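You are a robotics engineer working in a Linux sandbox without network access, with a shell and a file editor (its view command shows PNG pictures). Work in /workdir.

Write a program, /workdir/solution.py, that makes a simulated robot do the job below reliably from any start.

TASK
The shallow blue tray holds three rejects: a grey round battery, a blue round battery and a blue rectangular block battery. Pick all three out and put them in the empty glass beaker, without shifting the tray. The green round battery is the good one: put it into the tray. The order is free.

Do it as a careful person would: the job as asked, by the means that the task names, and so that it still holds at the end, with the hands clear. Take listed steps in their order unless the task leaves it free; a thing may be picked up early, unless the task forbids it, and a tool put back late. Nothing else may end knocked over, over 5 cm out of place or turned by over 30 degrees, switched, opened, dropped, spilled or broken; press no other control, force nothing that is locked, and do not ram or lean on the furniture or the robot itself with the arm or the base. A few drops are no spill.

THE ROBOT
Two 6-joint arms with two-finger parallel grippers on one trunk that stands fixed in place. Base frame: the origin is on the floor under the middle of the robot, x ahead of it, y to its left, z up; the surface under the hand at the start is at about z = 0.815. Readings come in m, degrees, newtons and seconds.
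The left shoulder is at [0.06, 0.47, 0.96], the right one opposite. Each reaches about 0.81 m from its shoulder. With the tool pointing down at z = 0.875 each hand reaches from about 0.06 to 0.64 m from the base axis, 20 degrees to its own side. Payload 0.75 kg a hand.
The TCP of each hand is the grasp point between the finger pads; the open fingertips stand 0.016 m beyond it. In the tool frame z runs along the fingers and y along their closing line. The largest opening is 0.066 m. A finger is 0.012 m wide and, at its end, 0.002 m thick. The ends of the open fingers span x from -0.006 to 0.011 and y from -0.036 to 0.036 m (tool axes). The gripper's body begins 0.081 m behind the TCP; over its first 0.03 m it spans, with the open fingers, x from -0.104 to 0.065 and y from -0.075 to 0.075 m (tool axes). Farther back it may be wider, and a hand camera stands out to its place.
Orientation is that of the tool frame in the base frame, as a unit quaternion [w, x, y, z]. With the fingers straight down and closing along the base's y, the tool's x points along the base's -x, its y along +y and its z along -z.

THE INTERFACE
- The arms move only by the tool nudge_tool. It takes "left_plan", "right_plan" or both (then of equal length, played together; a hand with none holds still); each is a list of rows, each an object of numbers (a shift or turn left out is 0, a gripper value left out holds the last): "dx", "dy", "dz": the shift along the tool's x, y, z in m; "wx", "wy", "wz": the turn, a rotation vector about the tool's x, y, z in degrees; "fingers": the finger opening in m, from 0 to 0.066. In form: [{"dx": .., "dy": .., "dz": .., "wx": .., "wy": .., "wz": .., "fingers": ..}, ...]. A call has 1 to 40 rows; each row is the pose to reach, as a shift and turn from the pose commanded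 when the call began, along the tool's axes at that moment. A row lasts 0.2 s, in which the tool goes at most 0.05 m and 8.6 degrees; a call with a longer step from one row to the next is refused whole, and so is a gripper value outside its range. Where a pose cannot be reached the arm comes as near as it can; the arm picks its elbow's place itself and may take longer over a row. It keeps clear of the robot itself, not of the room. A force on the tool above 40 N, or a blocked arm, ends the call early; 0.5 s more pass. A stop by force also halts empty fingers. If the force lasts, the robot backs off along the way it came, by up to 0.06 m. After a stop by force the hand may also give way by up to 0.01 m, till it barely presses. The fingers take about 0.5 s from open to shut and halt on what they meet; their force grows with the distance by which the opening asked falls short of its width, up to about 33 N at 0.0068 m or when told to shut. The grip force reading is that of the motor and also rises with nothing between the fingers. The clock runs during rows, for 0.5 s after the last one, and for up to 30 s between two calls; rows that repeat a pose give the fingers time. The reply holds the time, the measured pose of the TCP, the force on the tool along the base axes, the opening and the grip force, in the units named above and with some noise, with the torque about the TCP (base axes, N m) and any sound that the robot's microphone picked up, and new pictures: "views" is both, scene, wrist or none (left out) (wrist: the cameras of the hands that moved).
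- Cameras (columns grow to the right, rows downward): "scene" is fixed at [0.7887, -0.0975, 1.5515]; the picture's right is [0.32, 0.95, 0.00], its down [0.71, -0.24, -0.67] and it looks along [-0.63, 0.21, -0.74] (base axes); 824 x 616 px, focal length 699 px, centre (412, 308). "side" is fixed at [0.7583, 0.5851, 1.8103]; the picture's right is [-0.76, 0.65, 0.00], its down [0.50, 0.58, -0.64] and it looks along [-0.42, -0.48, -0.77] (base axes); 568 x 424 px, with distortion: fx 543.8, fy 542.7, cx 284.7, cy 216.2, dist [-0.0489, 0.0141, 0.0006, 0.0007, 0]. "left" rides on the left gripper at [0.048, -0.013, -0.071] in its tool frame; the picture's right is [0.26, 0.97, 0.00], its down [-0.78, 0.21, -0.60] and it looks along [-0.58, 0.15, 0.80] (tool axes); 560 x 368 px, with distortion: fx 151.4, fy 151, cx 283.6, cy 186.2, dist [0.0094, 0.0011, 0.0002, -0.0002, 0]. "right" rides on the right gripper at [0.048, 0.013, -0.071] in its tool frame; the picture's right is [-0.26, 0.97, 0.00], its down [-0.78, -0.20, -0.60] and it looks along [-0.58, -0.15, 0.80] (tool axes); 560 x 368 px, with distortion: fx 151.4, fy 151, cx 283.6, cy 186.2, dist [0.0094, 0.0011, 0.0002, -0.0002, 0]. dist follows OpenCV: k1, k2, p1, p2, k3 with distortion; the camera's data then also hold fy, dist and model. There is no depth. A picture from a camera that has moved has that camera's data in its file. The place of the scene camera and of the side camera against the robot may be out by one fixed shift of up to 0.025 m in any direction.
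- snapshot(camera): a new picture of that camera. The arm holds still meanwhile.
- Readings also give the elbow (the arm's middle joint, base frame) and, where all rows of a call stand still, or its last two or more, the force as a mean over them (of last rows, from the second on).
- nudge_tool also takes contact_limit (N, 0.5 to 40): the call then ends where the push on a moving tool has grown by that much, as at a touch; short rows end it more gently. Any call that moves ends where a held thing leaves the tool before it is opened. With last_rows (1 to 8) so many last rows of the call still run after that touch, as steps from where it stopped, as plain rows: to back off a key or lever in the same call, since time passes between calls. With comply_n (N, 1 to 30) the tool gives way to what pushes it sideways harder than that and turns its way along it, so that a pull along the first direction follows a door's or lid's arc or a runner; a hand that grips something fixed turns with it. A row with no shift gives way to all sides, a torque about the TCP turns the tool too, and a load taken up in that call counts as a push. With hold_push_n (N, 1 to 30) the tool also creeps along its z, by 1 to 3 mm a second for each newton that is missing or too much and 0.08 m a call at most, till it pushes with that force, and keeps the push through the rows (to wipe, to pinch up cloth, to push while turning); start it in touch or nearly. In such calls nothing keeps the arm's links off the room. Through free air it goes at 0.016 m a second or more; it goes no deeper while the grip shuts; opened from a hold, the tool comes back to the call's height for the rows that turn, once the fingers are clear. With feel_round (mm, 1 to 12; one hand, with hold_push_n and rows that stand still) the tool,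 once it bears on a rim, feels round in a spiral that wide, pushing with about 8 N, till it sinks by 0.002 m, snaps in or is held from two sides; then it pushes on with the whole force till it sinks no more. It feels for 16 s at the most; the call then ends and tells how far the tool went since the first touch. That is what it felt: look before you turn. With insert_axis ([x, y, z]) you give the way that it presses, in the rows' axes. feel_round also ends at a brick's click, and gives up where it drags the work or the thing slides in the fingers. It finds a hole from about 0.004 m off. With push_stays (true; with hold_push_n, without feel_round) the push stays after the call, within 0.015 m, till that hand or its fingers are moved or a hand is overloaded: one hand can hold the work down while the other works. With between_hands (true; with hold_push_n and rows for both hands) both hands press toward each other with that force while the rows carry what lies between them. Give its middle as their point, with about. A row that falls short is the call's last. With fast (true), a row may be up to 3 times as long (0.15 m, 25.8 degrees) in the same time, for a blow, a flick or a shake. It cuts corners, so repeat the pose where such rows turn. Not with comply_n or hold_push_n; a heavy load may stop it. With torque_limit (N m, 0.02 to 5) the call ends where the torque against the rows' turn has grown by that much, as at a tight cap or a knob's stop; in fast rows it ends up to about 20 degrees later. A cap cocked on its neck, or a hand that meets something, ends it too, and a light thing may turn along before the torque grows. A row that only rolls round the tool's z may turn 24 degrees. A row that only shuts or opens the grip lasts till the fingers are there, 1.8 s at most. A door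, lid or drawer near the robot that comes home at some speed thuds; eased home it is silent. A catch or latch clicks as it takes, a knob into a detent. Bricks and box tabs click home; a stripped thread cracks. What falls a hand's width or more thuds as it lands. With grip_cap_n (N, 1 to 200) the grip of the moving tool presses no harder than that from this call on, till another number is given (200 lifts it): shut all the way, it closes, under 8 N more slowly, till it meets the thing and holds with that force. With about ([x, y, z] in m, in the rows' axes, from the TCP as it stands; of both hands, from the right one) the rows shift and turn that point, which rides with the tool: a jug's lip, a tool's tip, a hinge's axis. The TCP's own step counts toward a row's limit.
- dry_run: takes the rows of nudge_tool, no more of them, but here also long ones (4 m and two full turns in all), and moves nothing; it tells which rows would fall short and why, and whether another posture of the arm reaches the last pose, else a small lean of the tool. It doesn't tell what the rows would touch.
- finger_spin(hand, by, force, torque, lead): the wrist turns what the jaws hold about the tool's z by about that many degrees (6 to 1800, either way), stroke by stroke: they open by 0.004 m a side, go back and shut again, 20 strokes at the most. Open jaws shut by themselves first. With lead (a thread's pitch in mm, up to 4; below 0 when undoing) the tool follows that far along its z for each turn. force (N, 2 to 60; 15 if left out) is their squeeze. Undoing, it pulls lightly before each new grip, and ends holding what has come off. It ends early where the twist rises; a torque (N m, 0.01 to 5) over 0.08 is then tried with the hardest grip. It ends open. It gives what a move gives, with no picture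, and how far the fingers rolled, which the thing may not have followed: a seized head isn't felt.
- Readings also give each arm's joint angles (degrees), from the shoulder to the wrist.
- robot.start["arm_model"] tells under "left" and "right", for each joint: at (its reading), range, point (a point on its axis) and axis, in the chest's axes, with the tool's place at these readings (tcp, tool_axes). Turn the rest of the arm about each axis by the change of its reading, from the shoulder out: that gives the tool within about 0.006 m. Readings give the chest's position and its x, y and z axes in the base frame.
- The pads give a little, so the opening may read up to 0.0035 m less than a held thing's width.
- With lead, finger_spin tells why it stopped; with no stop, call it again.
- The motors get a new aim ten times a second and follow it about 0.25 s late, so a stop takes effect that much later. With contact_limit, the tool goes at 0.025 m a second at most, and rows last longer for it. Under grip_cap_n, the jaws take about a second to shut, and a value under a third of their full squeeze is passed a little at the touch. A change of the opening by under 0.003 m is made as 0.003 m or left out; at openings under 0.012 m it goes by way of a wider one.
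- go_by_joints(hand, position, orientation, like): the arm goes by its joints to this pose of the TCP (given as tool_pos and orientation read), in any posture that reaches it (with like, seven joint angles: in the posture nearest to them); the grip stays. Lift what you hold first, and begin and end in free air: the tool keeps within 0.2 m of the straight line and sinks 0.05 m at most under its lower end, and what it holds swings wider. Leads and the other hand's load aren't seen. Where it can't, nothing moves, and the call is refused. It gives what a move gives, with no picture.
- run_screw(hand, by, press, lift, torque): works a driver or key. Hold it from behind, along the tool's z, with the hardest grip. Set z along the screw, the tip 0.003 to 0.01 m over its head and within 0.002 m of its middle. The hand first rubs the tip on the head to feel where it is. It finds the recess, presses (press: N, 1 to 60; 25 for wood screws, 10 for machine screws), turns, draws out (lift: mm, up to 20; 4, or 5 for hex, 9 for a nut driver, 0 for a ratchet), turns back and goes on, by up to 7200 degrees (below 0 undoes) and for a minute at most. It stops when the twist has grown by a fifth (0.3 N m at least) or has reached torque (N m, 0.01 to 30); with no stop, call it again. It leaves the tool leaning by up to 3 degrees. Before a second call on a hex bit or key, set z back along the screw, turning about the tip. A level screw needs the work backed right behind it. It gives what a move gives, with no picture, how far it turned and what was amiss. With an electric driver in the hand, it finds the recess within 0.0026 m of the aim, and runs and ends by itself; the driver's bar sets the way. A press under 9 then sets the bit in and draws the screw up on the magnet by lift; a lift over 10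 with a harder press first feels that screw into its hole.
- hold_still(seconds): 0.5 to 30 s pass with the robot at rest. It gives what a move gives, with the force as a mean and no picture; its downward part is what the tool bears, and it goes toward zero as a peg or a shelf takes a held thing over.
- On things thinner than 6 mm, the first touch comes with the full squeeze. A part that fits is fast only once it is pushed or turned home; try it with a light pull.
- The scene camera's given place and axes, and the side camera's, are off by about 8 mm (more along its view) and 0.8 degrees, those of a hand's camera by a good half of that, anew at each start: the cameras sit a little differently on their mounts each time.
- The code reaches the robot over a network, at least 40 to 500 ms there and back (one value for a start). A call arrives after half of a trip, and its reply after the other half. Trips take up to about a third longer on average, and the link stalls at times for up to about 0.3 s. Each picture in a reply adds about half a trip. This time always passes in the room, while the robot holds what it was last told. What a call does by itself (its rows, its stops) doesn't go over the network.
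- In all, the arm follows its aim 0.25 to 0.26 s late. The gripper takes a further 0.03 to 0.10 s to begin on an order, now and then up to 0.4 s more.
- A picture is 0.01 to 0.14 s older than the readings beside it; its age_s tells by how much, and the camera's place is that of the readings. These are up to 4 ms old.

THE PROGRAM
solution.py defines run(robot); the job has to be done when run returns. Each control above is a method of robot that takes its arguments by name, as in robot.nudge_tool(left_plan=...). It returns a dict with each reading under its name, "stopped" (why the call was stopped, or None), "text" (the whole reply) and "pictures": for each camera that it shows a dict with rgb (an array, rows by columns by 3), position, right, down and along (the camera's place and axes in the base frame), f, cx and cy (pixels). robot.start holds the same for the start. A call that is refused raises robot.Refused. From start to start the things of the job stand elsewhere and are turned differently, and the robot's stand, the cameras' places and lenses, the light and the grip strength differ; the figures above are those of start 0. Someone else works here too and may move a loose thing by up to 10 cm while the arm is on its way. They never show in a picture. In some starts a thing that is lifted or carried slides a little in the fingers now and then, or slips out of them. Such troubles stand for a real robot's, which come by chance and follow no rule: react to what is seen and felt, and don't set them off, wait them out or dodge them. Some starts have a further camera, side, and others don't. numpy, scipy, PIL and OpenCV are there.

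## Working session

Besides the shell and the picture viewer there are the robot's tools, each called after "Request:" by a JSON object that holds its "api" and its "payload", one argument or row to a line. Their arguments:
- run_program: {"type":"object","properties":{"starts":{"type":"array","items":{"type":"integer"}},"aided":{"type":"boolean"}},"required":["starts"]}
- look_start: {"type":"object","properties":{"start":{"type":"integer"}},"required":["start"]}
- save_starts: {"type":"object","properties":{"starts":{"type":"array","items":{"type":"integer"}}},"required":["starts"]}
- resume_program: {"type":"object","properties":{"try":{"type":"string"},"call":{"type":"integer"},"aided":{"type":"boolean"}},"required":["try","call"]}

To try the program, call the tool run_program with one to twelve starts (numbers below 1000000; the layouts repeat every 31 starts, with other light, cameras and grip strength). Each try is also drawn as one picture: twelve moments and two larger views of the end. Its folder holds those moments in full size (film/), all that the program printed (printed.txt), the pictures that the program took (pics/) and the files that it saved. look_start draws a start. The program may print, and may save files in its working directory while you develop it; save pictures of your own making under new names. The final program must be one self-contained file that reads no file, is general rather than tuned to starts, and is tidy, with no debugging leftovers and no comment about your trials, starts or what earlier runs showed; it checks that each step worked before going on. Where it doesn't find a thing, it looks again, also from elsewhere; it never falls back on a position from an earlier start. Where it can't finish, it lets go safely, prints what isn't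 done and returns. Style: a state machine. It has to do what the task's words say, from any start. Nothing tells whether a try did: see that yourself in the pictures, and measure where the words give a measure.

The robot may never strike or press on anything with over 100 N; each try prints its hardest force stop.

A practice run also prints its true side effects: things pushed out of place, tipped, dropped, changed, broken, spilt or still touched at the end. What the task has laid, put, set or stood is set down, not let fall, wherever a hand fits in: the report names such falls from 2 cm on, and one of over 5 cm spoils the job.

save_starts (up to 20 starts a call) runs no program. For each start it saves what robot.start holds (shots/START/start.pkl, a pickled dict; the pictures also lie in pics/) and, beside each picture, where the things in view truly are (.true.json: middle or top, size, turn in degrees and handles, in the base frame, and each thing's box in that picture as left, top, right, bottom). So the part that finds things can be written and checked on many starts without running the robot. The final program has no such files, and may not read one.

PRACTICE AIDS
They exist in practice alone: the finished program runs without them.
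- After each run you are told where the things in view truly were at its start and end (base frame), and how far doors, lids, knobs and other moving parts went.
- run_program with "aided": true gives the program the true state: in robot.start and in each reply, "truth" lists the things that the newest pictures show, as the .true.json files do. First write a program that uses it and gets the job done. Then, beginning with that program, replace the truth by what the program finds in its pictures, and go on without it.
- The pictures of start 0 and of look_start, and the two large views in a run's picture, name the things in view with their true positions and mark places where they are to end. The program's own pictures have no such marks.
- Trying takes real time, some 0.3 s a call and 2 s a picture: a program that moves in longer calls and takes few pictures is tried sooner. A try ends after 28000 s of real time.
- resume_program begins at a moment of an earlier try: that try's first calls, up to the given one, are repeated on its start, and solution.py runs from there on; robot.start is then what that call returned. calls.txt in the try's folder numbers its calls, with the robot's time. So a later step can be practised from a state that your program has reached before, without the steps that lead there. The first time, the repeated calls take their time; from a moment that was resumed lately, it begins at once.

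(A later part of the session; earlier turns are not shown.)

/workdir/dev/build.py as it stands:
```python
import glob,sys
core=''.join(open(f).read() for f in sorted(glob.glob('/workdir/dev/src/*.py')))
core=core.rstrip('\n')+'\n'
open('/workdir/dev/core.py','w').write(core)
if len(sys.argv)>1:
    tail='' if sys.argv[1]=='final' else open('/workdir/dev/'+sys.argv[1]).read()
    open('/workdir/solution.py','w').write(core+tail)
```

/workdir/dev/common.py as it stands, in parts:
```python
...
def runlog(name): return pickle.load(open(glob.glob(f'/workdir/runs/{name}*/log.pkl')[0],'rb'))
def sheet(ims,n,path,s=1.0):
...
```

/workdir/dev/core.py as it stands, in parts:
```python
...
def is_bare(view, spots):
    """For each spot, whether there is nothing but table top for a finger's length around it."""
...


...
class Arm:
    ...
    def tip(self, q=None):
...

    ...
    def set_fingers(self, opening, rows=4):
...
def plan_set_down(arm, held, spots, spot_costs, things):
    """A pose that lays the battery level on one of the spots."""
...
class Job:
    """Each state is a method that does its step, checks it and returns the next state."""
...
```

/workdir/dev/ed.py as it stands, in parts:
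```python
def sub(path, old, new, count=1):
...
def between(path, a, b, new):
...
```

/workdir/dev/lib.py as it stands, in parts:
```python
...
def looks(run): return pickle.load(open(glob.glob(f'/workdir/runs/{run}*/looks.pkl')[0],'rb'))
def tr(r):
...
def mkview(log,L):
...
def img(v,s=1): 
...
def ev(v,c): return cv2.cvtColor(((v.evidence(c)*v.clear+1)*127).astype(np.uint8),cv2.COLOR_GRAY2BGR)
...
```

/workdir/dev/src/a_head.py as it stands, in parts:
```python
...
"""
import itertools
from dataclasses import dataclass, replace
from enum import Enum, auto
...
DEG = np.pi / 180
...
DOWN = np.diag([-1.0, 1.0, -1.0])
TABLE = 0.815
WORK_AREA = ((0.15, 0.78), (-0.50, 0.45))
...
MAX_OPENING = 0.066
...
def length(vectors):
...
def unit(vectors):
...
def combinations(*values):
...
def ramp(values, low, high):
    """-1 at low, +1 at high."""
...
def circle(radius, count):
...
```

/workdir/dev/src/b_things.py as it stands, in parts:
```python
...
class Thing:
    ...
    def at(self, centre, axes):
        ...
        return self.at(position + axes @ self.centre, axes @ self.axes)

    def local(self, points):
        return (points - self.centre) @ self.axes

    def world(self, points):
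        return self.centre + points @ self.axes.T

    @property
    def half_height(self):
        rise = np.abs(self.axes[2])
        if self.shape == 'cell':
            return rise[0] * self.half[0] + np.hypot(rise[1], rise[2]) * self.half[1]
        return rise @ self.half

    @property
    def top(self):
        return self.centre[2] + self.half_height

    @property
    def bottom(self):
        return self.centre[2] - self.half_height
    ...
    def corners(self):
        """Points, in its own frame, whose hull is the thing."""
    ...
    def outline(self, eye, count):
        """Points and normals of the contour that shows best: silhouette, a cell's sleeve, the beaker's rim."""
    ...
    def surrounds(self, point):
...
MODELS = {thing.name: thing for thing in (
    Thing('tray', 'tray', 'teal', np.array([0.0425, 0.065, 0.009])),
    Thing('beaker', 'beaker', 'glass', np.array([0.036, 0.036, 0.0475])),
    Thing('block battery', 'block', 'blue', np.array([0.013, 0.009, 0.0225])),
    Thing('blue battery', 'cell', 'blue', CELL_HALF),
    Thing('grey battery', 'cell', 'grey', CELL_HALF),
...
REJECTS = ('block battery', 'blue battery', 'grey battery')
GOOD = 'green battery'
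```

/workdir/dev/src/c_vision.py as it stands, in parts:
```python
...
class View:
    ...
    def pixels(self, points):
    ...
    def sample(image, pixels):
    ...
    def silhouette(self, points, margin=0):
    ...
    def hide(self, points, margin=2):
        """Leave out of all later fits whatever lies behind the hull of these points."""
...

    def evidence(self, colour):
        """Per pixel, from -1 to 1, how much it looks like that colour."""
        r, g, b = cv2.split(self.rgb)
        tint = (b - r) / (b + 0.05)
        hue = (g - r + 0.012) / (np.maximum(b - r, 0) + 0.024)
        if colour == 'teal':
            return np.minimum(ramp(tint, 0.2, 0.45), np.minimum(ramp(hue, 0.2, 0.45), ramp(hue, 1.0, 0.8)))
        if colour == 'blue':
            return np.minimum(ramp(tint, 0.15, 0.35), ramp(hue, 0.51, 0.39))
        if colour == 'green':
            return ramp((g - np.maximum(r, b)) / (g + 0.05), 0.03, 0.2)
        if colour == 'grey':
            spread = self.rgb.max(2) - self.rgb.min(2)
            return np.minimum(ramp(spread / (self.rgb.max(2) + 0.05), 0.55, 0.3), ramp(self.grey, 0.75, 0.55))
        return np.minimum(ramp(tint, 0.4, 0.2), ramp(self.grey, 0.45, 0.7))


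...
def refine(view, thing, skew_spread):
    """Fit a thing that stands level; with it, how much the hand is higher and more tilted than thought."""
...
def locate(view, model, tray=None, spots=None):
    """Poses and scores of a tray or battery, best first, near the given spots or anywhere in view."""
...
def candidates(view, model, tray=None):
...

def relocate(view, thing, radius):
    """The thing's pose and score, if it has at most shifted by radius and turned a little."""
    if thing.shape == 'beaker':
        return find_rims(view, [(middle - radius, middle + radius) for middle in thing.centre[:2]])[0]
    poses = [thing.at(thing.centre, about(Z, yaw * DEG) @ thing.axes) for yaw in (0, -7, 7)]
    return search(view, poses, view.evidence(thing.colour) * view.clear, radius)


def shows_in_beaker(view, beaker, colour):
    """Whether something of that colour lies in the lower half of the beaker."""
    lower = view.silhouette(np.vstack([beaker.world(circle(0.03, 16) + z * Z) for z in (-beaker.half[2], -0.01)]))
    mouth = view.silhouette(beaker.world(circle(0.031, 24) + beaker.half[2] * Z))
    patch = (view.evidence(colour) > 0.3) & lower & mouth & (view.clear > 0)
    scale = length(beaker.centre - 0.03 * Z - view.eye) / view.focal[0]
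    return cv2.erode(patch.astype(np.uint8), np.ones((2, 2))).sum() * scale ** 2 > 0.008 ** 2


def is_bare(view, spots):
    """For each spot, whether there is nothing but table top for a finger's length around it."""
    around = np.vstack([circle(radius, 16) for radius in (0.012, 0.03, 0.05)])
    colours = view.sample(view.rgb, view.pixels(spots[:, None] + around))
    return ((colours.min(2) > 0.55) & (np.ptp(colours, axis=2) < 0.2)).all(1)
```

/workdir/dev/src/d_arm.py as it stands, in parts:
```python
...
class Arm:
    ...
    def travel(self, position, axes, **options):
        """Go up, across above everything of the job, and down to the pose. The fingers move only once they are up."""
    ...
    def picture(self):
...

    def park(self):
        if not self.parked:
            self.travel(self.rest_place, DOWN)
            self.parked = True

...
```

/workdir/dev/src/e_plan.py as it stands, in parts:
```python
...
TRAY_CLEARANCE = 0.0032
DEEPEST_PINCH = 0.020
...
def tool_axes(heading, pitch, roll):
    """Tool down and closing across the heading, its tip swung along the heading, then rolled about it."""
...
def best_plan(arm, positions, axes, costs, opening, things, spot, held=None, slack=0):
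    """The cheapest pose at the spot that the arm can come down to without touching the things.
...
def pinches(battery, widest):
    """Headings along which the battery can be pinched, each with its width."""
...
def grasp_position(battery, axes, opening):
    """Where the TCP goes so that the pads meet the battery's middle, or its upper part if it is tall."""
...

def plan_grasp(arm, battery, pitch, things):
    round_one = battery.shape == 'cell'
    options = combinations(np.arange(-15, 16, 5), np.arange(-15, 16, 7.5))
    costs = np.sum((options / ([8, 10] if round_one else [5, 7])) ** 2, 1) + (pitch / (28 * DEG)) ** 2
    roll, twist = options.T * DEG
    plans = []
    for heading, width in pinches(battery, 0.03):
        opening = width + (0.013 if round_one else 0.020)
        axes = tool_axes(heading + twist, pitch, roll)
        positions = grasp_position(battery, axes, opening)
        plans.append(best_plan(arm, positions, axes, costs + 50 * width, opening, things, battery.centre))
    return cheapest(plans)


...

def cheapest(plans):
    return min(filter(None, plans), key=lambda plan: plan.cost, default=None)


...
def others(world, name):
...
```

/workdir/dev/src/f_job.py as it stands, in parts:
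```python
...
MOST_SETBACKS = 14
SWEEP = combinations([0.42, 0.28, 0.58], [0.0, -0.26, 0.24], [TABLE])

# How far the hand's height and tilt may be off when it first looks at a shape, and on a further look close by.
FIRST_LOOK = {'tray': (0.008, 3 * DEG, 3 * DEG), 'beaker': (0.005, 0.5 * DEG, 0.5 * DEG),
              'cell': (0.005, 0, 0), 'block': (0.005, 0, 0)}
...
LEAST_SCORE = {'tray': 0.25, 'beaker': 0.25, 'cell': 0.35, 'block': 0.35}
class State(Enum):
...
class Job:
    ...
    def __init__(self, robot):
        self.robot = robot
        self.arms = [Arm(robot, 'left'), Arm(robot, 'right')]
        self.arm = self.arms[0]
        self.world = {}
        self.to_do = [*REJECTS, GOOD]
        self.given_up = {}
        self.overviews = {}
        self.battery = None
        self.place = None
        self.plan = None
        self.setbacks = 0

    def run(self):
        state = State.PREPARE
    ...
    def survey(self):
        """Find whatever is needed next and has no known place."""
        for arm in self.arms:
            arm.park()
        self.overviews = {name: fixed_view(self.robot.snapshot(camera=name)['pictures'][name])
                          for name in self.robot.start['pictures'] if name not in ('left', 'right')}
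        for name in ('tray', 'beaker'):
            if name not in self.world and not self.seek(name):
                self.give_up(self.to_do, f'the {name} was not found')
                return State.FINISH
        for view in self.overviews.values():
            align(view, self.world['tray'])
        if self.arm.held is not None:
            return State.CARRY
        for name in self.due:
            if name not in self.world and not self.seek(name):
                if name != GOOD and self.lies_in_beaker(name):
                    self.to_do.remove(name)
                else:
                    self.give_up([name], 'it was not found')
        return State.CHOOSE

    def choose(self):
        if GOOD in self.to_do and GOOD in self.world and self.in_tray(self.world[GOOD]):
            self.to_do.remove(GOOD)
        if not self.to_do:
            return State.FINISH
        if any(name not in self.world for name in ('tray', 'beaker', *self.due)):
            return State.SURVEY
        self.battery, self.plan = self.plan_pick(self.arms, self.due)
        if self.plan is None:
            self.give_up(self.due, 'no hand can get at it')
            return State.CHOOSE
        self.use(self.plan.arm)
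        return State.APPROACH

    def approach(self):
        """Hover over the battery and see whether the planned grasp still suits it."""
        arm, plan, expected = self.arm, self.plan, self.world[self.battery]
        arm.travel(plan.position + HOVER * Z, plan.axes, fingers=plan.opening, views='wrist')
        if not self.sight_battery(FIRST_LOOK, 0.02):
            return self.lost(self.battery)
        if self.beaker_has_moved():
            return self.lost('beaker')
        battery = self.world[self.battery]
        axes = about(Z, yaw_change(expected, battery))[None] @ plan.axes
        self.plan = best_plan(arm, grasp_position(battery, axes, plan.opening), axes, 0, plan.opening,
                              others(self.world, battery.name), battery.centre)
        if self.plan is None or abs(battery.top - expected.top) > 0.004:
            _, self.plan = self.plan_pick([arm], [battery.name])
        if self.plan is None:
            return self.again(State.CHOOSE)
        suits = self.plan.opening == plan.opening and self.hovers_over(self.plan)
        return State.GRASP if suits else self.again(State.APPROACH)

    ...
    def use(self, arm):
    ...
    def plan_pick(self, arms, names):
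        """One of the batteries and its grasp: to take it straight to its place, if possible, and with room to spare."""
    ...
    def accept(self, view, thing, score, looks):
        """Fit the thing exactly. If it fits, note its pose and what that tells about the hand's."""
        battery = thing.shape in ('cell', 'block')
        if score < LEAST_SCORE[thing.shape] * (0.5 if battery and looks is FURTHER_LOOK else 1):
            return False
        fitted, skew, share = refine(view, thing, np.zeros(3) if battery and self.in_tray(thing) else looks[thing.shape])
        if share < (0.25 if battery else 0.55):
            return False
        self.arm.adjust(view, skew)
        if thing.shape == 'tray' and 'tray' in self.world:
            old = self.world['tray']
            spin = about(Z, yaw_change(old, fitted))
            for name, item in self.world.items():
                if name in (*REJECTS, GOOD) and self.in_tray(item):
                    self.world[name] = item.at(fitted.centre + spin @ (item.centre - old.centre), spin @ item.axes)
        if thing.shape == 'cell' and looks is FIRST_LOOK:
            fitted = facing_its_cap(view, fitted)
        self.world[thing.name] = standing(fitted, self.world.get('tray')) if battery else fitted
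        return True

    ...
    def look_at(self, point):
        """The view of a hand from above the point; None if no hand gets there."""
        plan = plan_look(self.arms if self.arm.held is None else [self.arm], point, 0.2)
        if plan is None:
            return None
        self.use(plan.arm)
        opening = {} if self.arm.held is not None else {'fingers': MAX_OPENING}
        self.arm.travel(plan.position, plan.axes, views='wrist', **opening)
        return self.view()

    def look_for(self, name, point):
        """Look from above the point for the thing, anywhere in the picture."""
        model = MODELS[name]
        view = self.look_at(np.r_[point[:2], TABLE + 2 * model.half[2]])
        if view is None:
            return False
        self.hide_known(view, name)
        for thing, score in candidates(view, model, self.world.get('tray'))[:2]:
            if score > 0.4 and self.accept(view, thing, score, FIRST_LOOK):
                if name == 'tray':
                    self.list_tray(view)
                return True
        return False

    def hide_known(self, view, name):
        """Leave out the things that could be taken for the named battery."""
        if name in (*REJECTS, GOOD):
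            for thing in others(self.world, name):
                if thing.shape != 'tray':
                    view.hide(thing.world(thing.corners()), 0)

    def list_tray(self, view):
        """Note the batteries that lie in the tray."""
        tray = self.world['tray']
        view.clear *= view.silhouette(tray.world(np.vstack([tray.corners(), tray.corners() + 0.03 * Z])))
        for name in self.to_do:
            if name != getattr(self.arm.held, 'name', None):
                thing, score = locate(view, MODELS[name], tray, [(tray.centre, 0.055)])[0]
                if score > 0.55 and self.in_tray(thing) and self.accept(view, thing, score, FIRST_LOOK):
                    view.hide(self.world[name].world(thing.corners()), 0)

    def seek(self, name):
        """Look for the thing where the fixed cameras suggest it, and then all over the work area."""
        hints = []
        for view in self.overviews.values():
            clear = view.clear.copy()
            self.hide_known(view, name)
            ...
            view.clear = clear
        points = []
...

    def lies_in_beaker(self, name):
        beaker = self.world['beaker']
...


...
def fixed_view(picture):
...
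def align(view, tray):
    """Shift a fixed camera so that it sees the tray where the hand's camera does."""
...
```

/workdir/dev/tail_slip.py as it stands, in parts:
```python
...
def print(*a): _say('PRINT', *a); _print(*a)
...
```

View /workdir/out/a.jpg

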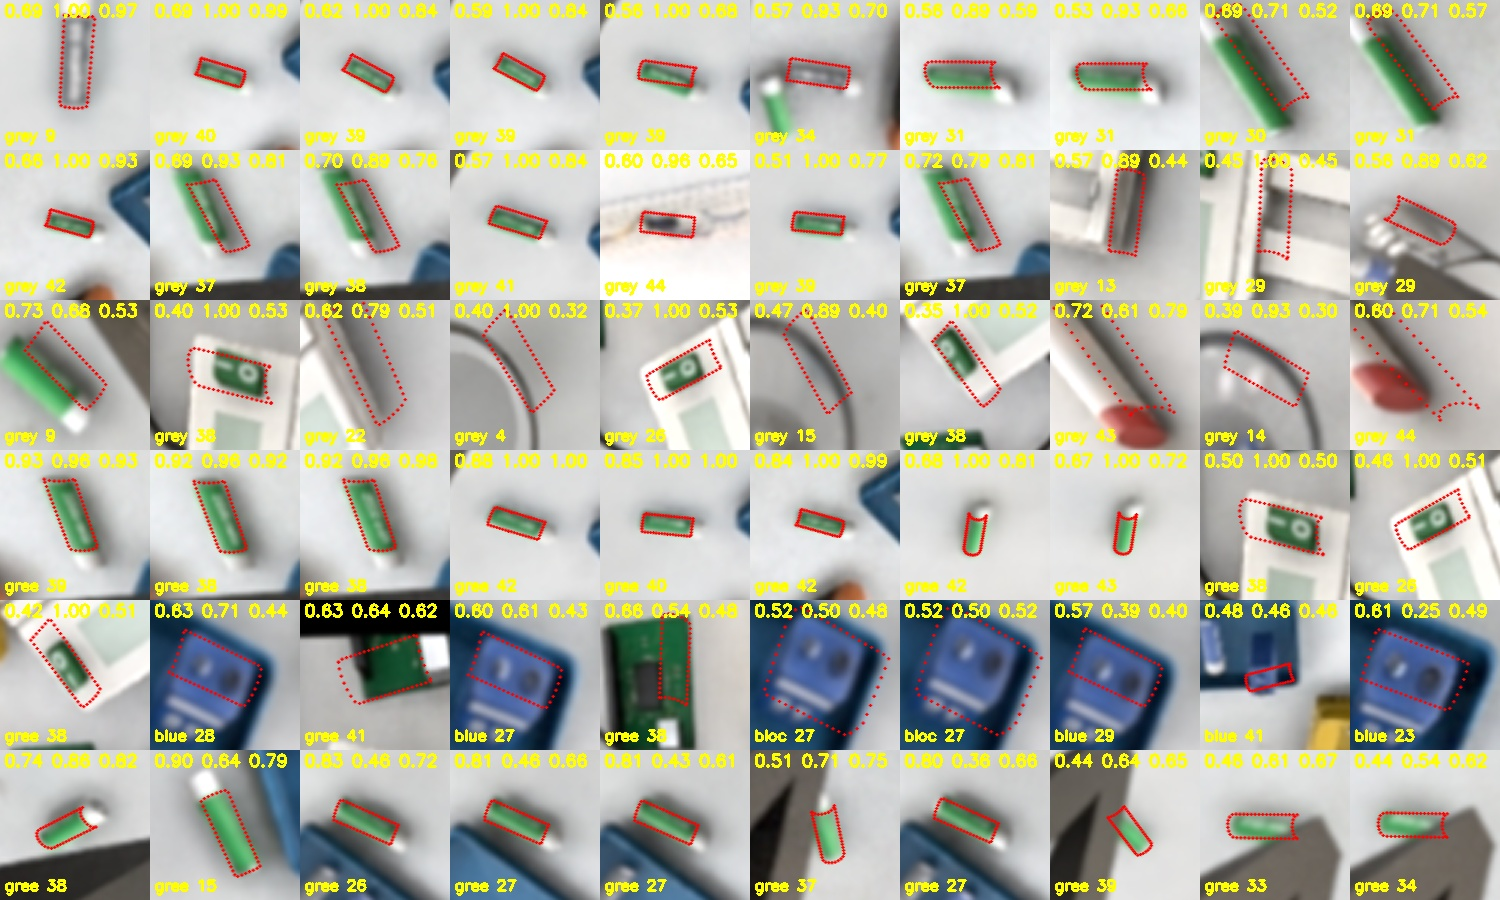

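```bash
cd /workdir/dev; cp -r src src_018; cat > p1.py <<'EOF'
from ed import *
V,P,J,A='src/c_vision.py','src/e_plan.py','src/f_job.py','src/d_arm.py'
sub(V,"""            spread = self.rgb.max(2) - self.rgb.min(2)
            return np.minimum(ramp(spread / (self.rgb.max(2) + 0.05), 0.55, 0.3), ramp(self.grey, 0.75, 0.55))
""","""            pale = ramp(np.ptp(self.rgb, axis=2) / (self.rgb.max(2) + 0.05), 0.55, 0.3)
            unlettered = cv2.morphologyEx(self.grey, cv2.MORPH_OPEN, np.ones((3, 3)))
            return np.min([pale, ramp(unlettered, 0.72, 0.52), -self.evidence('green')], axis=0)
""")
sub(V,"""    def evidence(self, colour):
""","""    def differs_from(self, earlier):
        \"\"\"Where something has come or gone since an earlier view of the same fixed camera, with a margin.\"\"\"
        differs = (np.abs(self.rgb - earlier.rgb).max(2) > 0.2).astype(np.uint8)
        return cv2.dilate(cv2.morphologyEx(differs, cv2.MORPH_OPEN, np.ones((3, 3))), np.ones((9, 9))) > 0

    def shows_table(self, points):
        colours = self.sample(self.rgb, self.pixels(points))
        return (colours.min(-1) > 0.55) & (np.ptp(colours, axis=-1) < 0.2)

    def evidence(self, colour):
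""")
sub(V,"""    colours = view.sample(view.rgb, view.pixels(spots[:, None] + around))
    return ((colours.min(2) > 0.55) & (np.ptp(colours, axis=2) < 0.2)).all(1)
""","""    return view.shows_table(spots[:, None] + around).all(1)
""")
sub(V,"""def relocate(view, thing, radius):
""","""def clarity(view, battery, score):
    \"\"\"Up to 2.5 for a battery that is well filled, sharply outlined and free all round, as a shadow is not.\"\"\"
    points, normals = battery.outline(view.eye, 28)
    free = 1 if battery.on_tray_floor else view.shows_table(points + 0.008 * normals).mean()
    return score + refine(view, battery, np.zeros(3))[2] + free / 2


def clear_batteries(view, model, tray, hint):
    \"\"\"Poses and scores of a battery, the clearest first. Away from the tray and the hint it must be very clear.\"\"\"
    found = locate(view, model, tray)[:4]
    if hint is not None:
        found += locate(view, model, tray, [(hint + 0.025 * step, 0.014) for step in combinations(*[[-1, 0, 1]] * 2, [0])])
    margins = []
    for battery, score in found:
        likely = battery.on_tray_floor or hint is not None and length((battery.centre - hint)[:2]) < 0.055
        margins.append(clarity(view, battery, score) - (1.5 if likely else 1.95) if score > 0.4 else -1)
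    return [found[k] for k in np.argsort(margins)[::-1] if margins[k] > 0]


def relocate(view, thing, radius):
""")
between(P,"def plan_grasp(","def cheapest(",'''def centred_grasp(arm, battery, axes, costs, opening, things):
    """The best grasp with one of these tool axes that leaves room all round."""
    return best_plan(arm, grasp_position(battery, axes, opening), axes, costs, opening, things, battery.centre)


def shifted_grasp(arm, battery, axes, costs, opening, things):
    """The same for a battery close to something: the grasp may be off its middle or less deep, and brush past."""
    spare_depth = min(2 * battery.half_height - TRAY_CLEARANCE, DEEPEST_PINCH) - 0.009
    options = combinations([0, -3, 3], [0, -2, 2, -3.5, 3.5, -5, 5], [0, 0.5, 1] if battery.shape == 'block' else [0])
    across = unit(axes[0, :, 1] * [1, 1, 0])
    shifts = options @ np.array([0.001 * np.cross(across, Z), 0.001 * across, spare_depth * Z])
    positions = grasp_position(battery, axes, opening)[:, None] + shifts
    costs = costs[:, None] + np.sum((options / [4, 3, 1]) ** 2, 1)
    return best_plan(arm, positions.reshape(-1, 3), np.repeat(axes, len(shifts), axis=0), costs.ravel(), opening,
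                     things, battery.centre, slack=0.005)


def plan_grasp(arm, battery, pitch, things):
    round_one = battery.shape == 'cell'
    options = combinations(np.arange(-15, 16, 5), np.arange(-15, 16, 7.5))
    costs = np.sum((options / ([8, 10] if round_one else [5, 7])) ** 2, 1) + (pitch / (28 * DEG)) ** 2
    roll, twist = options.T * DEG
    return cheapest(centred_grasp(arm, battery, tool_axes(heading + twist, pitch, roll), costs + 50 * width,
                                  width + (0.013 if round_one else 0.020), things)
                    for heading, width in pinches(battery, 0.03))


def plan_tight_grasp(arm, battery, pitch, things):
    """A grasp with the fingers opened only a little, if need be by the battery's ends."""
    step_between_tips = np.linspace(-0.005, 0.005, 9)
    costs = (step_between_tips / 0.0035) ** 2 + (pitch / (28 * DEG)) ** 2
    return cheapest(shifted_grasp(arm, battery, tool_axes(heading, pitch, np.arcsin(step_between_tips / width)),
                                  costs + 30 * width, width + 0.009, things)
                    for heading, width in pinches(battery, MAX_OPENING))


''')
sub(J,"""        self.plan = best_plan(arm, grasp_position(battery, axes, plan.opening), axes, 0, plan.opening,
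                              others(self.world, battery.name), battery.centre)
        if self.plan is None or abs(battery.top - expected.top) > 0.004:
            _, self.plan = self.plan_pick([arm], [battery.name])
""","""        fit = shifted_grasp if self.replanned else centred_grasp
        self.plan = fit(arm, battery, axes, np.zeros(1), plan.opening, others(self.world, battery.name))
        if self.plan is None or abs(battery.top - expected.top) > 0.004:
            self.plan, self.replanned = self.plan_pick([arm], [battery.name])[1], True
""")
sub(J,"""        self.use(self.plan.arm)
        return State.APPROACH
""","""        self.use(self.plan.arm)
        self.replanned = False
        return State.APPROACH
""")
sub(J,"""        self.plan = None
        self.setbacks = 0
""","""        self.plan = None
        self.replanned = False
        self.setbacks = 0
""")
sub(J,"""        self.overviews = {}
""","""        self.overviews = {}
        self.first_overviews = {}
""")
sub(J,"""        for name in ('tray', 'beaker'):
            if name not in self.world and not self.seek(name):
""","""        self.first_overviews = self.first_overviews or self.overviews
        for name in ('tray', 'beaker'):
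            if name not in self.world and not self.seek(name):
""")
sub(J,"SWEEP = combinations([0.42, 0.28, 0.58], [0.0, -0.26, 0.24], [TABLE])\n","SWEEP = np.vstack([np.zeros(3), circle(0.18, 6)])\n")
between(J,"    def look_for(","    def hide_known(",'''    def look_for(self, name, point, hinted=True):
        """Look from above the point for the thing, anywhere in the picture."""
        model, tray = MODELS[name], self.world.get('tray')
        view = self.look_at(np.r_[point[:2], TABLE + 2 * model.half[2]])
        if view is None:
            return False
        self.hide_known(view, name)
        if name in BATTERIES:
            found = clear_batteries(view, model, tray, point if hinted else None)
        else:
            found = candidates(view, model)
        for thing, score in found[:2]:
            if score > 0.4 and self.accept(view, thing, score, FIRST_LOOK):
                if name == 'tray':
                    self.list_tray(view)
                return True
        return False

''')
between(J,"    def seek(","    def lies_in_beaker(",'''    def hints(self, name):
        """Where the fixed cameras suggest the thing. A reject is in the tray, or where something has changed."""
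        tray, found = self.world.get('tray'), []
        for camera, overview in self.overviews.items():
            view = copy.deepcopy(overview)
            self.hide_known(view, name)
            if name in REJECTS:
                view.clear *= view.differs_from(self.first_overviews[camera]) | tray_area(view, tray)
            found += candidates(view, MODELS[name], tray)[:3]
        points = []
        for thing, score in sorted(found, key=lambda entry: -entry[1]):
            if score > LEAST_SCORE[thing.shape] and all(length(thing.centre - point) > 0.05 for point in points):
                points.append(thing.centre)
        return points[:3]

    def seek(self, name):
        """Look for the thing where there are hints of it, and then all round the tray."""
        middle = self.world['tray'].centre if 'tray' in self.world else np.r_[np.mean(WORK_AREA, axis=1), TABLE]
        return (any(self.look_for(name, point) for point in self.hints(name))
                or any(self.look_for(name, point, hinted=False) for point in middle + SWEEP))

''')
sub(J,"view.clear *= view.silhouette(tray.world(np.vstack([tray.corners(), tray.corners() + 0.03 * Z])))","view.clear *= tray_area(view, tray)")
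sub(V,"def shows_in_beaker(",'''def tray_area(view, tray):
    """The part of the picture in which the tray and what it holds can show."""
    return view.silhouette(tray.world(np.vstack([tray.corners(), tray.corners() + 0.03 * Z])))


def shows_in_beaker(''')
sub('src/a_head.py',"import itertools\n","import copy\nimport itertools\n")
sub('src/b_things.py',"GOOD = 'green battery'\n","GOOD = 'green battery'\nBATTERIES = (*REJECTS, GOOD)\n")
s=open(J).read().replace("in (*REJECTS, GOOD)","in BATTERIES").replace("[*REJECTS, GOOD]","list(BATTERIES)"); open(J,'w').write(s)
sub(A,"""            self.travel(self.rest_place, DOWN)
""","""            self.travel(self.rest_place, DOWN, **self.open_if_empty)
""")
sub(A,"""    def park(self):
""","""    @property
    def open_if_empty(self):
        return {'fingers': MAX_OPENING} if self.held is None else {}

    def park(self):
""")
sub(J,"""        opening = {} if self.arm.held is not None else {'fingers': MAX_OPENING}
        self.arm.travel(plan.position, plan.axes, views='wrist', **opening)
""","""        self.arm.travel(plan.position, plan.axes, views='wrist', **self.arm.open_if_empty)
""")
EOF
python p1.py && python build.py && cat > t4.py <<'EOF'
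from lib import *
import copy
# hints for dropped rejects, and the hand views in which they show
for run in sys.argv[1:]:
    log=runlog(run); LL=looks(run)
    snaps={c:[i for i,(n,r,k) in enumerate(log) if n=='snapshot' and k['camera']==c] for c in('scene','side')}
    for c,ii in snaps.items():
        if not ii: continue
        first=C.fixed_view(log[ii[0]][1]['pictures'][c]); last=None
        for i in ii:
            if log[i-1][0]=='nudge_tool' and (log[i-1][2] or {}).get('views') or (c=='side' and (log[i-2][2] or {}).get('views')): continue
            W=[L[6] for L in LL if L[0]>i and 'tray' in L[6] and 'beaker' in L[6]]
            if not W: continue
            W=W[0]; tray=C.MODELS['tray'].at(*W['tray']); b=C.MODELS['beaker'].at(*W['beaker'])
            T=[x for x in tr(log[i][1]) if x['name'].startswith(('rech','block'))]
            off=[np.array(x['centre']) for x in T if not tray.surrounds(np.array(x['centre'])) and C.length((x['centre']-b.centre)[:2])>0.04 and x['centre'][2]<0.85]
            if len(off)<2 or (last is not None and len(last)==len(off) and np.abs(np.array(off)-last).max()<0.01): continue
            last=np.array(off)
            v=C.fixed_view(log[i][1]['pictures'][c]); C.align(v,tray); v.hide(b.world(b.corners()),0); v.clear*=v.differs_from(first)|C.tray_area(v,tray)
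            print(run,c,i,'off-tray',[ (o[:2]*1000).round() for o in off])
            for name in C.REJECTS:
                print('    ',name,[((t.centre[:2]*1000).round(),round(float(s),2)) for t,s in C.candidates(v,C.MODELS[name],tray)[:3] if s>0.3])
EOF
python t4.py 018_start35 017_start18 018_start31 018_start32 018_start34 018_start36 018_start37 2>&1 | sed 's/array//g' | cut -c1-200 | head -60
```

```text
018_start35 scene 165 off-tray [([ 482., -238.]), ([ 455., -264.])]
     block battery []
     blue battery []
     grey battery [(([ 478., -244.]), 0.61)]
018_start35 side 166 off-tray [([ 482., -238.]), ([ 455., -264.])]
     block battery []
     blue battery []
     grey battery [(([ 465., -242.]), 0.62), (([433., -89.]), 0.35)]
017_start18 scene 106 off-tray [([ 474., -226.]), ([ 323., -161.])]
     block battery []
     blue battery []
     grey battery []
017_start18 side 107 off-tray [([ 474., -226.]), ([ 323., -161.])]
     block battery []
     blue battery []
     grey battery [(([ 479., -231.]), 0.82)]
```

```bash
cd /workdir/dev; cat > t5.py <<'EOF'
from lib import *
ims=[]
run='017_start18'; log=runlog(run); LL=looks(run)
f=[i for i,(n,r,k) in enumerate(log) if n=='snapshot' and k['camera']=='scene'][0]
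first=C.fixed_view(log[f][1]['pictures']['scene']); v=C.fixed_view(log[106][1]['pictures']['scene'])
v.clear*=v.differs_from(first)
ims+=[img(v),ev(v,'grey')]
for run,idxs,hint in (('017_start18',range(106,116),[.479,-.231,.822]),('018_start35',range(165,172),[.478,-.244,.822])):
    log=runlog(run)
    for L in looks(run):
        if L[0] in idxs:
            v=mkview(log,L); W=L[6]; tray=C.MODELS['tray'].at(*W['tray']) if 'tray' in W else None
            for h in (np.array(hint),None):
                r=C.clear_batteries(v,C.MODELS['grey battery'],tray,h)
                print(run,L[0],h is not None,[((t.centre[:2]*1000).round().tolist(),round(float(s),2),round(float(C.clarity(v,t,s)),2)) for t,s in r[:4]])
sheet(ims,2,'../out/a.jpg',0.8)
EOF
python t5.py
```

```text
017_start18 108 True []
017_start18 108 False []
017_start18 109 True []
017_start18 109 False []
017_start18 111 True [([493.0, -225.0], 0.58, 1.93), ([492.0, -225.0], 0.57, 1.93), ([493.0, -224.0], 0.56, 1.91)]
017_start18 111 False []
017_start18 112 True [([487.0, -221.0], 0.55, 1.69), ([487.0, -221.0], 0.55, 1.68)]
017_start18 112 False []
017_start18 115 True [([486.0, -222.0], 0.64, 1.64), ([485.0, -223.0], 0.63, 1.57), ([485.0, -220.0], 0.52, 1.57)]
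017_start18 115 False []
018_start35 167 True [([470.0, -237.0], 0.63, 1.88), ([470.0, -236.0], 0.63, 1.88), ([467.0, -236.0], 0.6, 1.81), ([461.0, -233.0], 0.5, 1.75)]
018_start35 167 False []
018_start35 168 True [([509.0, -209.0], 0.64, 1.53)]
018_start35 168 False []
018_start35 170 True []
018_start35 170 False []
018_start35 171 True []
018_start35 171 False []
```

View /workdir/out/a.jpg

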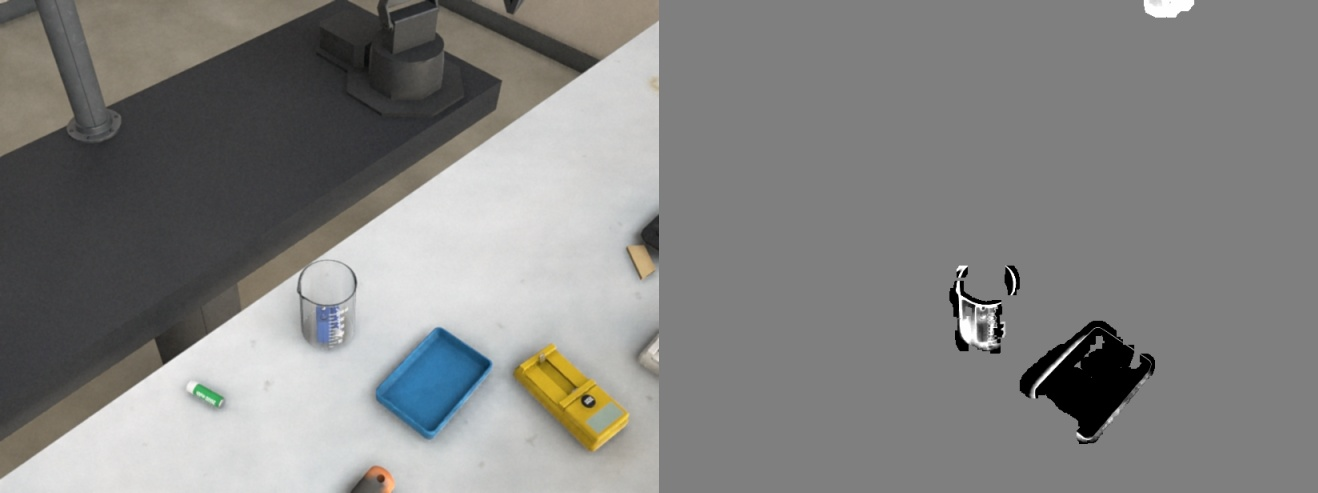

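```bash
cd /workdir/dev; cp tail.py tail_lay.py; cat >> tail_lay.py <<'EOF'
# lay the grey cell on the table, look all round, and stop
def _choose(j):
    j.to_do = ['grey battery']
    if getattr(j, 'laid', False):
        for p in [j.spot, *(j.world['tray'].centre + SWEEP)]: j.look_at(np.r_[p[:2], TABLE + 0.014])
        return State.FINISH
    j.battery, j.plan = j.plan_pick(j.arms, j.due); j.use(j.plan.arm); j.replanned = False
    return State.APPROACH
def _carry(j):
    a = j.arm; rng = np.random.default_rng(int(abs(a.q.sum()) * 1e6))
    spots = j.world['tray'].centre * [1, 1, 0] + TABLE * Z + np.c_[rng.uniform(-.2, .1, 200), rng.uniform(-.25, .2, 200), np.zeros(200)]
    spots = spots[np.any([is_bare(v, spots) for v in j.overviews.values()], axis=0)][:6]
    plan = plan_set_down(a, a.held, spots, np.arange(len(spots)) * 3.0, others(j.world, a.held.name))
    a.travel(plan.position + 0.02 * Z, plan.axes); j.spot = a.tip(); a.held = None; a.set_fingers(0.04); j.laid = True
    return State.CHOOSE
Job.choose, Job.carry = _choose, _carry
EOF
python build.py tail_lay.py
```

```text
(no output)
```

Request:
{"api": "run_program", "payload": {
  "starts": [1,3,5,8,10,16],
  "aided": true
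}}

```text
start 1: the program ran to its end; ended at 142 s after 42 calls; force stops 0; side effects: none; picture: runs/019_start1/film.png
truly, at the start (base frame, m): block battery middle [0.449, -0.013, 0.843], turned 0.0 degrees; lab beaker middle [0.26, -0.09, 0.862], turned -29.0 degrees; rechargeable battery middle [0.44, -0.084, 0.826], turned 0.0 degrees; rechargeable battery middle [0.44, -0.052, 0.826], turned 0.0 degrees; rechargeable battery middle [0.322, -0.188, 0.822], turned -10.0 degrees; battery tray top [0.44, -0.05, 0.818], turned -90.0 degrees; battery tray middle [0.44, -0.05, 0.824], turned -90.0 degrees; cross screwdriver middle [0.5, -0.28, 0.83], turned -84.0 degrees; tester spring contact middle [0.521, 0.057, 0.841], slid to -0.0 (shut 0.0, open 0.004); battery tester middle [0.57, 0.05, 0.829], turned -98.0 degrees; test key middle [0.592, 0.047, 0.844], slid to -0.0 (shut 0.0, open 0.002); failed print middle [0.61, -0.18, 0.823], turned -90.0 degrees; printed gear middle [0.62, -0.25, 0.826], turned -90.0 degrees; right spring contact middle [0.611, 0.182, 0.841], slid to -0.0 (shut 0.0, open 0.004); plywood offcut middle [0.52, 0.31, 0.818], turned -40.0 degrees; left spring contact middle [0.611, 0.218, 0.841], slid to -0.0 (shut 0.0, open 0.004)
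truly, at the end (base frame, m): block battery middle [0.449, -0.013, 0.843], turned 0.0 degrees; lab beaker middle [0.26, -0.09, 0.862], turned -29.0 degrees; rechargeable battery middle [0.298, 0.027, 0.822], turned 62.0 degrees; rechargeable battery middle [0.44, -0.052, 0.826], turned 0.0 degrees; rechargeable battery middle [0.322, -0.188, 0.822], turned -10.0 degrees; battery tray top [0.44, -0.05, 0.818], turned -90.0 degrees; spray bottle trigger middle [0.59, -0.573, 1.04], turned to -0.0 degrees (shut 0.0, open 20.0); kitchen scale tare button middle [0.514, 0.365, 0.834], slid to -0.0 (shut 0.0, open 0.002); spray bottle middle [0.577, -0.539, 0.95], turned 110.0 degrees; cross screwdriver middle [0.5, -0.28, 0.83], turned -84.0 degrees; plywood offcut middle [0.52, 0.31, 0.818], turned -40.0 degrees; kitchen scale middle [0.6, 0.42, 0.824], turned -90.0 degrees
truly, parts that move: tester spring contact slides from 0 (shut) to 4 (open) mm: -0 at the start, -0 to -0 on the way, -0 at the end; test key slides from 0 (shut) to 2 (open) mm: -0 at the start, -0 to -0 on the way, -0 at the end; right spring contact slides from 0 (shut) to 4 (open) mm: -0 at the start, -0 to -0 on the way, -0 at the end; left spring contact slides from 0 (shut) to 4 (open) mm: -0 at the start, -0 to -0 on the way, -0 at the end; kitchen scale tare button slides from 0 (shut) to 2 (open) mm: -0 at the start, -0 to -0 on the way, -0 at the end; spray bottle trigger turns from 0 (shut) to 20 (open) degrees: -0 at the start, -0 to -0 on the way, -0 at the end; charger switch turns from -12 (shut) to 12 (open) degrees: -12 at the start, -12 to -12 on the way, -12 at the end
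Done: the three rejects are in the beaker and the green battery is in the tray.

start 3: the program ran to its end; ended at 126 s after 40 calls; force stops 0; side effects: none; picture: runs/019_start3/film.png
truly, at the start (base frame, m): block battery middle [0.449, -0.013, 0.843], turned 0.0 degrees; lab beaker middle [0.251, -0.088, 0.862], turned 150.0 degrees; rechargeable battery middle [0.44, -0.084, 0.826], turned 0.0 degrees; rechargeable battery middle [0.44, -0.052, 0.826], turned 0.0 degrees; rechargeable battery middle [0.353, -0.248, 0.822], turned -118.0 degrees; battery tray top [0.44, -0.05, 0.818], turned -90.0 degrees; battery tray middle [0.44, -0.05, 0.824], turned -90.0 degrees; cross screwdriver middle [0.5, -0.28, 0.83], turned -84.0 degrees; tester spring contact middle [0.521, 0.057, 0.841], slid to -0.0 (shut 0.0, open 0.004); battery tester middle [0.57, 0.05, 0.829], turned -98.0 degrees; test key middle [0.592, 0.047, 0.844], slid to -0.0 (shut 0.0, open 0.002); failed print middle [0.61, -0.18, 0.823], turned -90.0 degrees; printed gear middle [0.62, -0.25, 0.826], turned -90.0 degrees; right spring contact middle [0.611, 0.182, 0.841], slid to -0.0 (shut 0.0, open 0.004); plywood offcut middle [0.52, 0.31, 0.818], turned -40.0 degrees; left spring contact middle [0.611, 0.218, 0.841], slid to -0.0 (shut 0.0, open 0.004)
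truly, at the end (base frame, m): block battery middle [0.449, -0.013, 0.843], turned 0.0 degrees; lab beaker middle [0.251, -0.088, 0.862], turned 150.0 degrees; rechargeable battery middle [0.331, -0.154, 0.822], turned 132.0 degrees; rechargeable battery middle [0.44, -0.05, 0.826], turned 0.0 degrees; rechargeable battery middle [0.353, -0.248, 0.822], turned -118.0 degrees; battery tray top [0.44, -0.05, 0.818], turned -90.0 degrees; spray bottle trigger middle [0.59, -0.573, 1.04], turned to -0.0 degrees (shut 0.0, open 20.0); kitchen scale tare button middle [0.514, 0.365, 0.834], slid to -0.0 (shut 0.0, open 0.002); spray bottle middle [0.577, -0.539, 0.95], turned 110.0 degrees; cross screwdriver middle [0.5, -0.28, 0.83], turned -84.0 degrees; plywood offcut middle [0.52, 0.31, 0.818], turned -40.0 degrees; kitchen scale middle [0.6, 0.42, 0.824], turned -90.0 degrees
truly, parts that move: tester spring contact slides from 0 (shut) to 4 (open) mm: -0 at the start, -0 to -0 on the way, -0 at the end; test key slides from 0 (shut) to 2 (open) mm: -0 at the start, -0 to -0 on the way, -0 at the end; right spring contact slides from 0 (shut) to 4 (open) mm: -0 at the start, -0 to -0 on the way, -0 at the end; left spring contact slides from 0 (shut) to 4 (open) mm: -0 at the start, -0 to -0 on the way, -0 at the end; kitchen scale tare button slides from 0 (shut) to 2 (open) mm: -0 at the start, -0 to -0 on the way, -0 at the end; spray bottle trigger turns from 0 (shut) to 20 (open) degrees: -0 at the start, -0 to -0 on the way, -0 at the end; charger switch turns from -12 (shut) to 12 (open) degrees: -12 at the start, -12 to -12 on the way, -12 at the end
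Done: the three rejects are in the beaker and the green battery is in the tray.

start 5: the program ran to its end; ended at 112 s after 40 calls; force stops 0; side effects: none; picture: runs/019_start5/film.png
truly, at the start (base frame, m): block battery middle [0.499, 0.137, 0.843], turned 0.0 degrees; lab beaker middle [0.377, 0.224, 0.862], turned 28.0 degrees; rechargeable battery middle [0.49, 0.066, 0.826], turned 0.0 degrees; rechargeable battery middle [0.49, 0.098, 0.826], turned 0.0 degrees; rechargeable battery middle [0.473, -0.07, 0.822], turned -39.0 degrees; battery tray top [0.49, 0.1, 0.818], turned -90.0 degrees; battery tray middle [0.49, 0.1, 0.824], turned -90.0 degrees; tester spring contact middle [0.571, 0.207, 0.841], slid to -0.0 (shut 0.0, open 0.004); cross screwdriver middle [0.55, -0.13, 0.83], turned -84.0 degrees; battery tester middle [0.62, 0.2, 0.829], turned -98.0 degrees; test key middle [0.642, 0.197, 0.844], slid to -0.0 (shut 0.0, open 0.002)
truly, at the end (base frame, m): block battery middle [0.499, 0.137, 0.843], turned 0.0 degrees; lab beaker middle [0.377, 0.224, 0.862], turned 28.0 degrees; rechargeable battery middle [0.38, 0.107, 0.822], turned 57.0 degrees; rechargeable battery middle [0.49, 0.1, 0.826], turned 0.0 degrees; rechargeable battery middle [0.473, -0.07, 0.822], turned -39.0 degrees; battery tray top [0.49, 0.1, 0.818], turned -90.0 degrees; spray bottle trigger middle [0.64, -0.423, 1.04], turned to -0.0 degrees (shut 0.0, open 20.0); music kit middle [0.359, -0.684, 0.827], turned -90.0 degrees; spray bottle middle [0.627, -0.389, 0.95], turned 110.0 degrees; kitchen scale tare button middle [0.564, 0.515, 0.834], slid to -0.0 (shut 0.0, open 0.002); plywood offcut middle [0.57, 0.46, 0.818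], turned -40.0 degrees; tester spring contact middle [0.571, 0.207, 0.841], slid to -0.0 (shut 0.0, open 0.004)
truly, parts that move: tester spring contact slides from 0 (shut) to 4 (open) mm: -0 at the start, -0 to -0 on the way, -0 at the end; test key slides from 0 (shut) to 2 (open) mm: -0 at the start, -0 to -0 on the way, -0 at the end; kitchen scale tare button slides from 0 (shut) to 2 (open) mm: -0 at the start, -0 to -0 on the way, -0 at the end; spray bottle trigger turns from 0 (shut) to 20 (open) degrees: -0 at the start, -0 to -0 on the way, -0 at the end; charger switch turns from -12 (shut) to 12 (open) degrees: -12 at the start, -12 to -12 on the way, -12 at the end; right spring contact slides from 0 (shut) to 4 (open) mm: -0 at the start, -0 to -0 on the way, -0 at the end
Done: the three rejects are in the beaker and the green battery is in the tray.

start 8: the program ran to its end; ended at 106 s after 44 calls; force stops 0; side effects: none; picture: runs/019_start8/film.png
truly, at the start (base frame, m): block battery middle [0.499, 0.137, 0.843], turned 0.0 degrees; lab beaker middle [0.368, 0.21, 0.862], turned 16.0 degrees; rechargeable battery middle [0.49, 0.066, 0.826], turned 0.0 degrees; rechargeable battery middle [0.49, 0.098, 0.826], turned 0.0 degrees; rechargeable battery middle [0.344, 0.003, 0.822], turned 87.0 degrees; battery tray top [0.49, 0.1, 0.818], turned -90.0 degrees; battery tray middle [0.49, 0.1, 0.824], turned -90.0 degrees; cross screwdriver middle [0.55, -0.13, 0.83], turned -84.0 degrees; tester spring contact middle [0.571, 0.207, 0.841], slid to -0.0 (shut 0.0, open 0.004); battery tester middle [0.62, 0.2, 0.829], turned -98.0 degrees; test key middle [0.642, 0.197, 0.844], slid to -0.0 (shut 0.0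, open 0.002)
truly, at the end (base frame, m): block battery middle [0.499, 0.137, 0.843], turned 0.0 degrees; lab beaker middle [0.368, 0.21, 0.862], turned 16.0 degrees; rechargeable battery middle [0.314, 0.293, 0.822], turned -32.0 degrees; rechargeable battery middle [0.49, 0.1, 0.826], turned 0.0 degrees; rechargeable battery middle [0.344, 0.003, 0.822], turned 87.0 degrees; battery tray top [0.49, 0.1, 0.818], turned -90.0 degrees; spray bottle trigger middle [0.64, -0.423, 1.04], turned to -0.0 degrees (shut 0.0, open 20.0); music kit middle [0.359, -0.684, 0.827], turned -90.0 degrees; spray bottle middle [0.627, -0.389, 0.95], turned 110.0 degrees; kitchen scale tare button middle [0.564, 0.515, 0.834], slid to -0.0 (shut 0.0, open 0.002); plywood offcut middle [0.57, 0.46, 0.818], turned -40.0 degrees; tester spring contact middle [0.571, 0.207, 0.841], slid to -0.0 (shut 0.0, open 0.004)
truly, parts that move: tester spring contact slides from 0 (shut) to 4 (open) mm: -0 at the start, -0 to -0 on the way, -0 at the end; test key slides from 0 (shut) to 2 (open) mm: -0 at the start, -0 to -0 on the way, -0 at the end; kitchen scale tare button slides from 0 (shut) to 2 (open) mm: -0 at the start, -0 to -0 on the way, -0 at the end; spray bottle trigger turns from 0 (shut) to 20 (open) degrees: -0 at the start, -0 to -0 on the way, -0 at the end; left spring contact slides from 0 (shut) to 4 (open) mm: -0 at the start, -0 to -0 on the way, -0 at the end; charger switch turns from -12 (shut) to 12 (open) degrees: -12 at the start, -12 to -12 on the way, -12 at the end; right spring contact slides from 0 (shut) to 4 (open) mm: -0 at the start, -0 to -0 on the way, -0 at the end
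Done: the three rejects are in the beaker and the green battery is in the tray.

start 10: the program ran to its end; ended at 107 s after 38 calls; force stops 0; side effects: none; picture: runs/019_start10/film.png
truly, at the start (base frame, m): block battery middle [0.499, -0.013, 0.843], turned 0.0 degrees; lab beaker middle [0.365, -0.009, 0.862], turned 97.0 degrees; rechargeable battery middle [0.49, -0.084, 0.826], turned 0.0 degrees; rechargeable battery middle [0.49, -0.052, 0.826], turned 0.0 degrees; rechargeable battery middle [0.332, -0.089, 0.822], turned 60.0 degrees; battery tray top [0.49, -0.05, 0.818], turned -90.0 degrees; battery tray middle [0.49, -0.05, 0.824], turned -90.0 degrees; tester spring contact middle [0.571, 0.057, 0.841], slid to -0.0 (shut 0.0, open 0.004); cross screwdriver middle [0.55, -0.28, 0.83], turned -84.0 degrees; battery tester middle [0.62, 0.05, 0.829], turned -98.0 degrees; test key middle [0.642, 0.047, 0.844], slid to -0.0 (shut 0.0, open 0.002)
truly, at the end (base frame, m): block battery middle [0.499, -0.013, 0.843], turned 0.0 degrees; lab beaker middle [0.365, -0.009, 0.862], turned 97.0 degrees; rechargeable battery middle [0.386, -0.273, 0.822], turned 29.0 degrees; rechargeable battery middle [0.49, -0.05, 0.826], turned 0.0 degrees; rechargeable battery middle [0.332, -0.089, 0.822], turned 60.0 degrees; battery tray top [0.49, -0.05, 0.818], turned -90.0 degrees; kitchen scale tare button middle [0.564, 0.365, 0.834], slid to -0.0 (shut 0.0, open 0.002); spray bottle trigger middle [0.64, -0.573, 1.04], turned to -0.0 degrees (shut 0.0, open 20.0); cross screwdriver middle [0.55, -0.28, 0.83], turned -84.0 degrees; spray bottle middle [0.627, -0.539, 0.95], turned 110.0 degrees; plywood offcut middle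 [0.57, 0.31, 0.818], turned -40.0 degrees
truly, parts that move: tester spring contact slides from 0 (shut) to 4 (open) mm: -0 at the start, -0 to -0 on the way, -0 at the end; test key slides from 0 (shut) to 2 (open) mm: -0 at the start, -0 to -0 on the way, -0 at the end; kitchen scale tare button slides from 0 (shut) to 2 (open) mm: -0 at the start, -0 to -0 on the way, -0 at the end; spray bottle trigger turns from 0 (shut) to 20 (open) degrees: -0 at the start, -0 to -0 on the way, -0 at the end; right spring contact slides from 0 (shut) to 4 (open) mm: -0 at the start, -0 to -0 on the way, -0 at the end; left spring contact slides from 0 (shut) to 4 (open) mm: -0 at the start, -0 to -0 on the way, -0 at the end; charger switch turns from -12 (shut) to 12 (open) degrees: -12 at the start, -12 to -12 on the way, -12 at the end
Done: the three rejects are in the beaker and the green battery is in the tray.

start 16: the program ran to its end; ended at 122 s after 50 calls; force stops 0; side effects: none; picture: runs/019_start16/film.png
truly, at the start (base frame, m): block battery middle [0.499, 0.137, 0.843], turned 0.0 degrees; lab beaker middle [0.287, 0.137, 0.862], turned 175.0 degrees; rechargeable battery middle [0.49, 0.066, 0.826], turned 0.0 degrees; rechargeable battery middle [0.49, 0.098, 0.826], turned 0.0 degrees; rechargeable battery middle [0.339, -0.1, 0.822], turned -75.0 degrees; battery tray top [0.49, 0.1, 0.818], turned -90.0 degrees; battery tray middle [0.49, 0.1, 0.824], turned -90.0 degrees; tester spring contact middle [0.571, 0.207, 0.841], slid to -0.0 (shut 0.0, open 0.004); cross screwdriver middle [0.55, -0.13, 0.83], turned -84.0 degrees; battery tester middle [0.62, 0.2, 0.829], turned -98.0 degrees; test key middle [0.642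, 0.197, 0.844], slid to -0.0 (shut 0.0, open 0.002)
truly, at the end (base frame, m): block battery middle [0.499, 0.137, 0.843], turned 0.0 degrees; lab beaker middle [0.287, 0.137, 0.862], turned 175.0 degrees; rechargeable battery middle [0.333, -0.015, 0.822], turned -58.0 degrees; rechargeable battery middle [0.49, 0.096, 0.826], turned 0.0 degrees; rechargeable battery middle [0.339, -0.1, 0.822], turned -75.0 degrees; battery tray top [0.49, 0.1, 0.818], turned -90.0 degrees; spray bottle trigger middle [0.64, -0.423, 1.04], turned to -0.0 degrees (shut 0.0, open 20.0); music kit middle [0.359, -0.684, 0.827], turned -90.0 degrees; kitchen scale tare button middle [0.564, 0.515, 0.834], slid to -0.0 (shut 0.0, open 0.002); spray bottle middle [0.627, -0.389, 0.95], turned 110.0 degrees; plywood offcut middle [0.57, 0.46, 0.818], turned -40.0 degrees; tester spring contact middle [0.571, 0.207, 0.841], slid to -0.0 (shut 0.0, open 0.004)
truly, parts that move: tester spring contact slides from 0 (shut) to 4 (open) mm: -0 at the start, -0 to -0 on the way, -0 at the end; test key slides from 0 (shut) to 2 (open) mm: -0 at the start, -0 to -0 on the way, -0 at the end; kitchen scale tare button slides from 0 (shut) to 2 (open) mm: -0 at the start, -0 to -0 on the way, -0 at the end; spray bottle trigger turns from 0 (shut) to 20 (open) degrees: -0 at the start, -0 to -0 on the way, -0 at the end; charger switch turns from -12 (shut) to 12 (open) degrees: -12 at the start, -12 to -12 on the way, -12 at the end
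Done: the three rejects are in the beaker and the green battery is in the tray.
```

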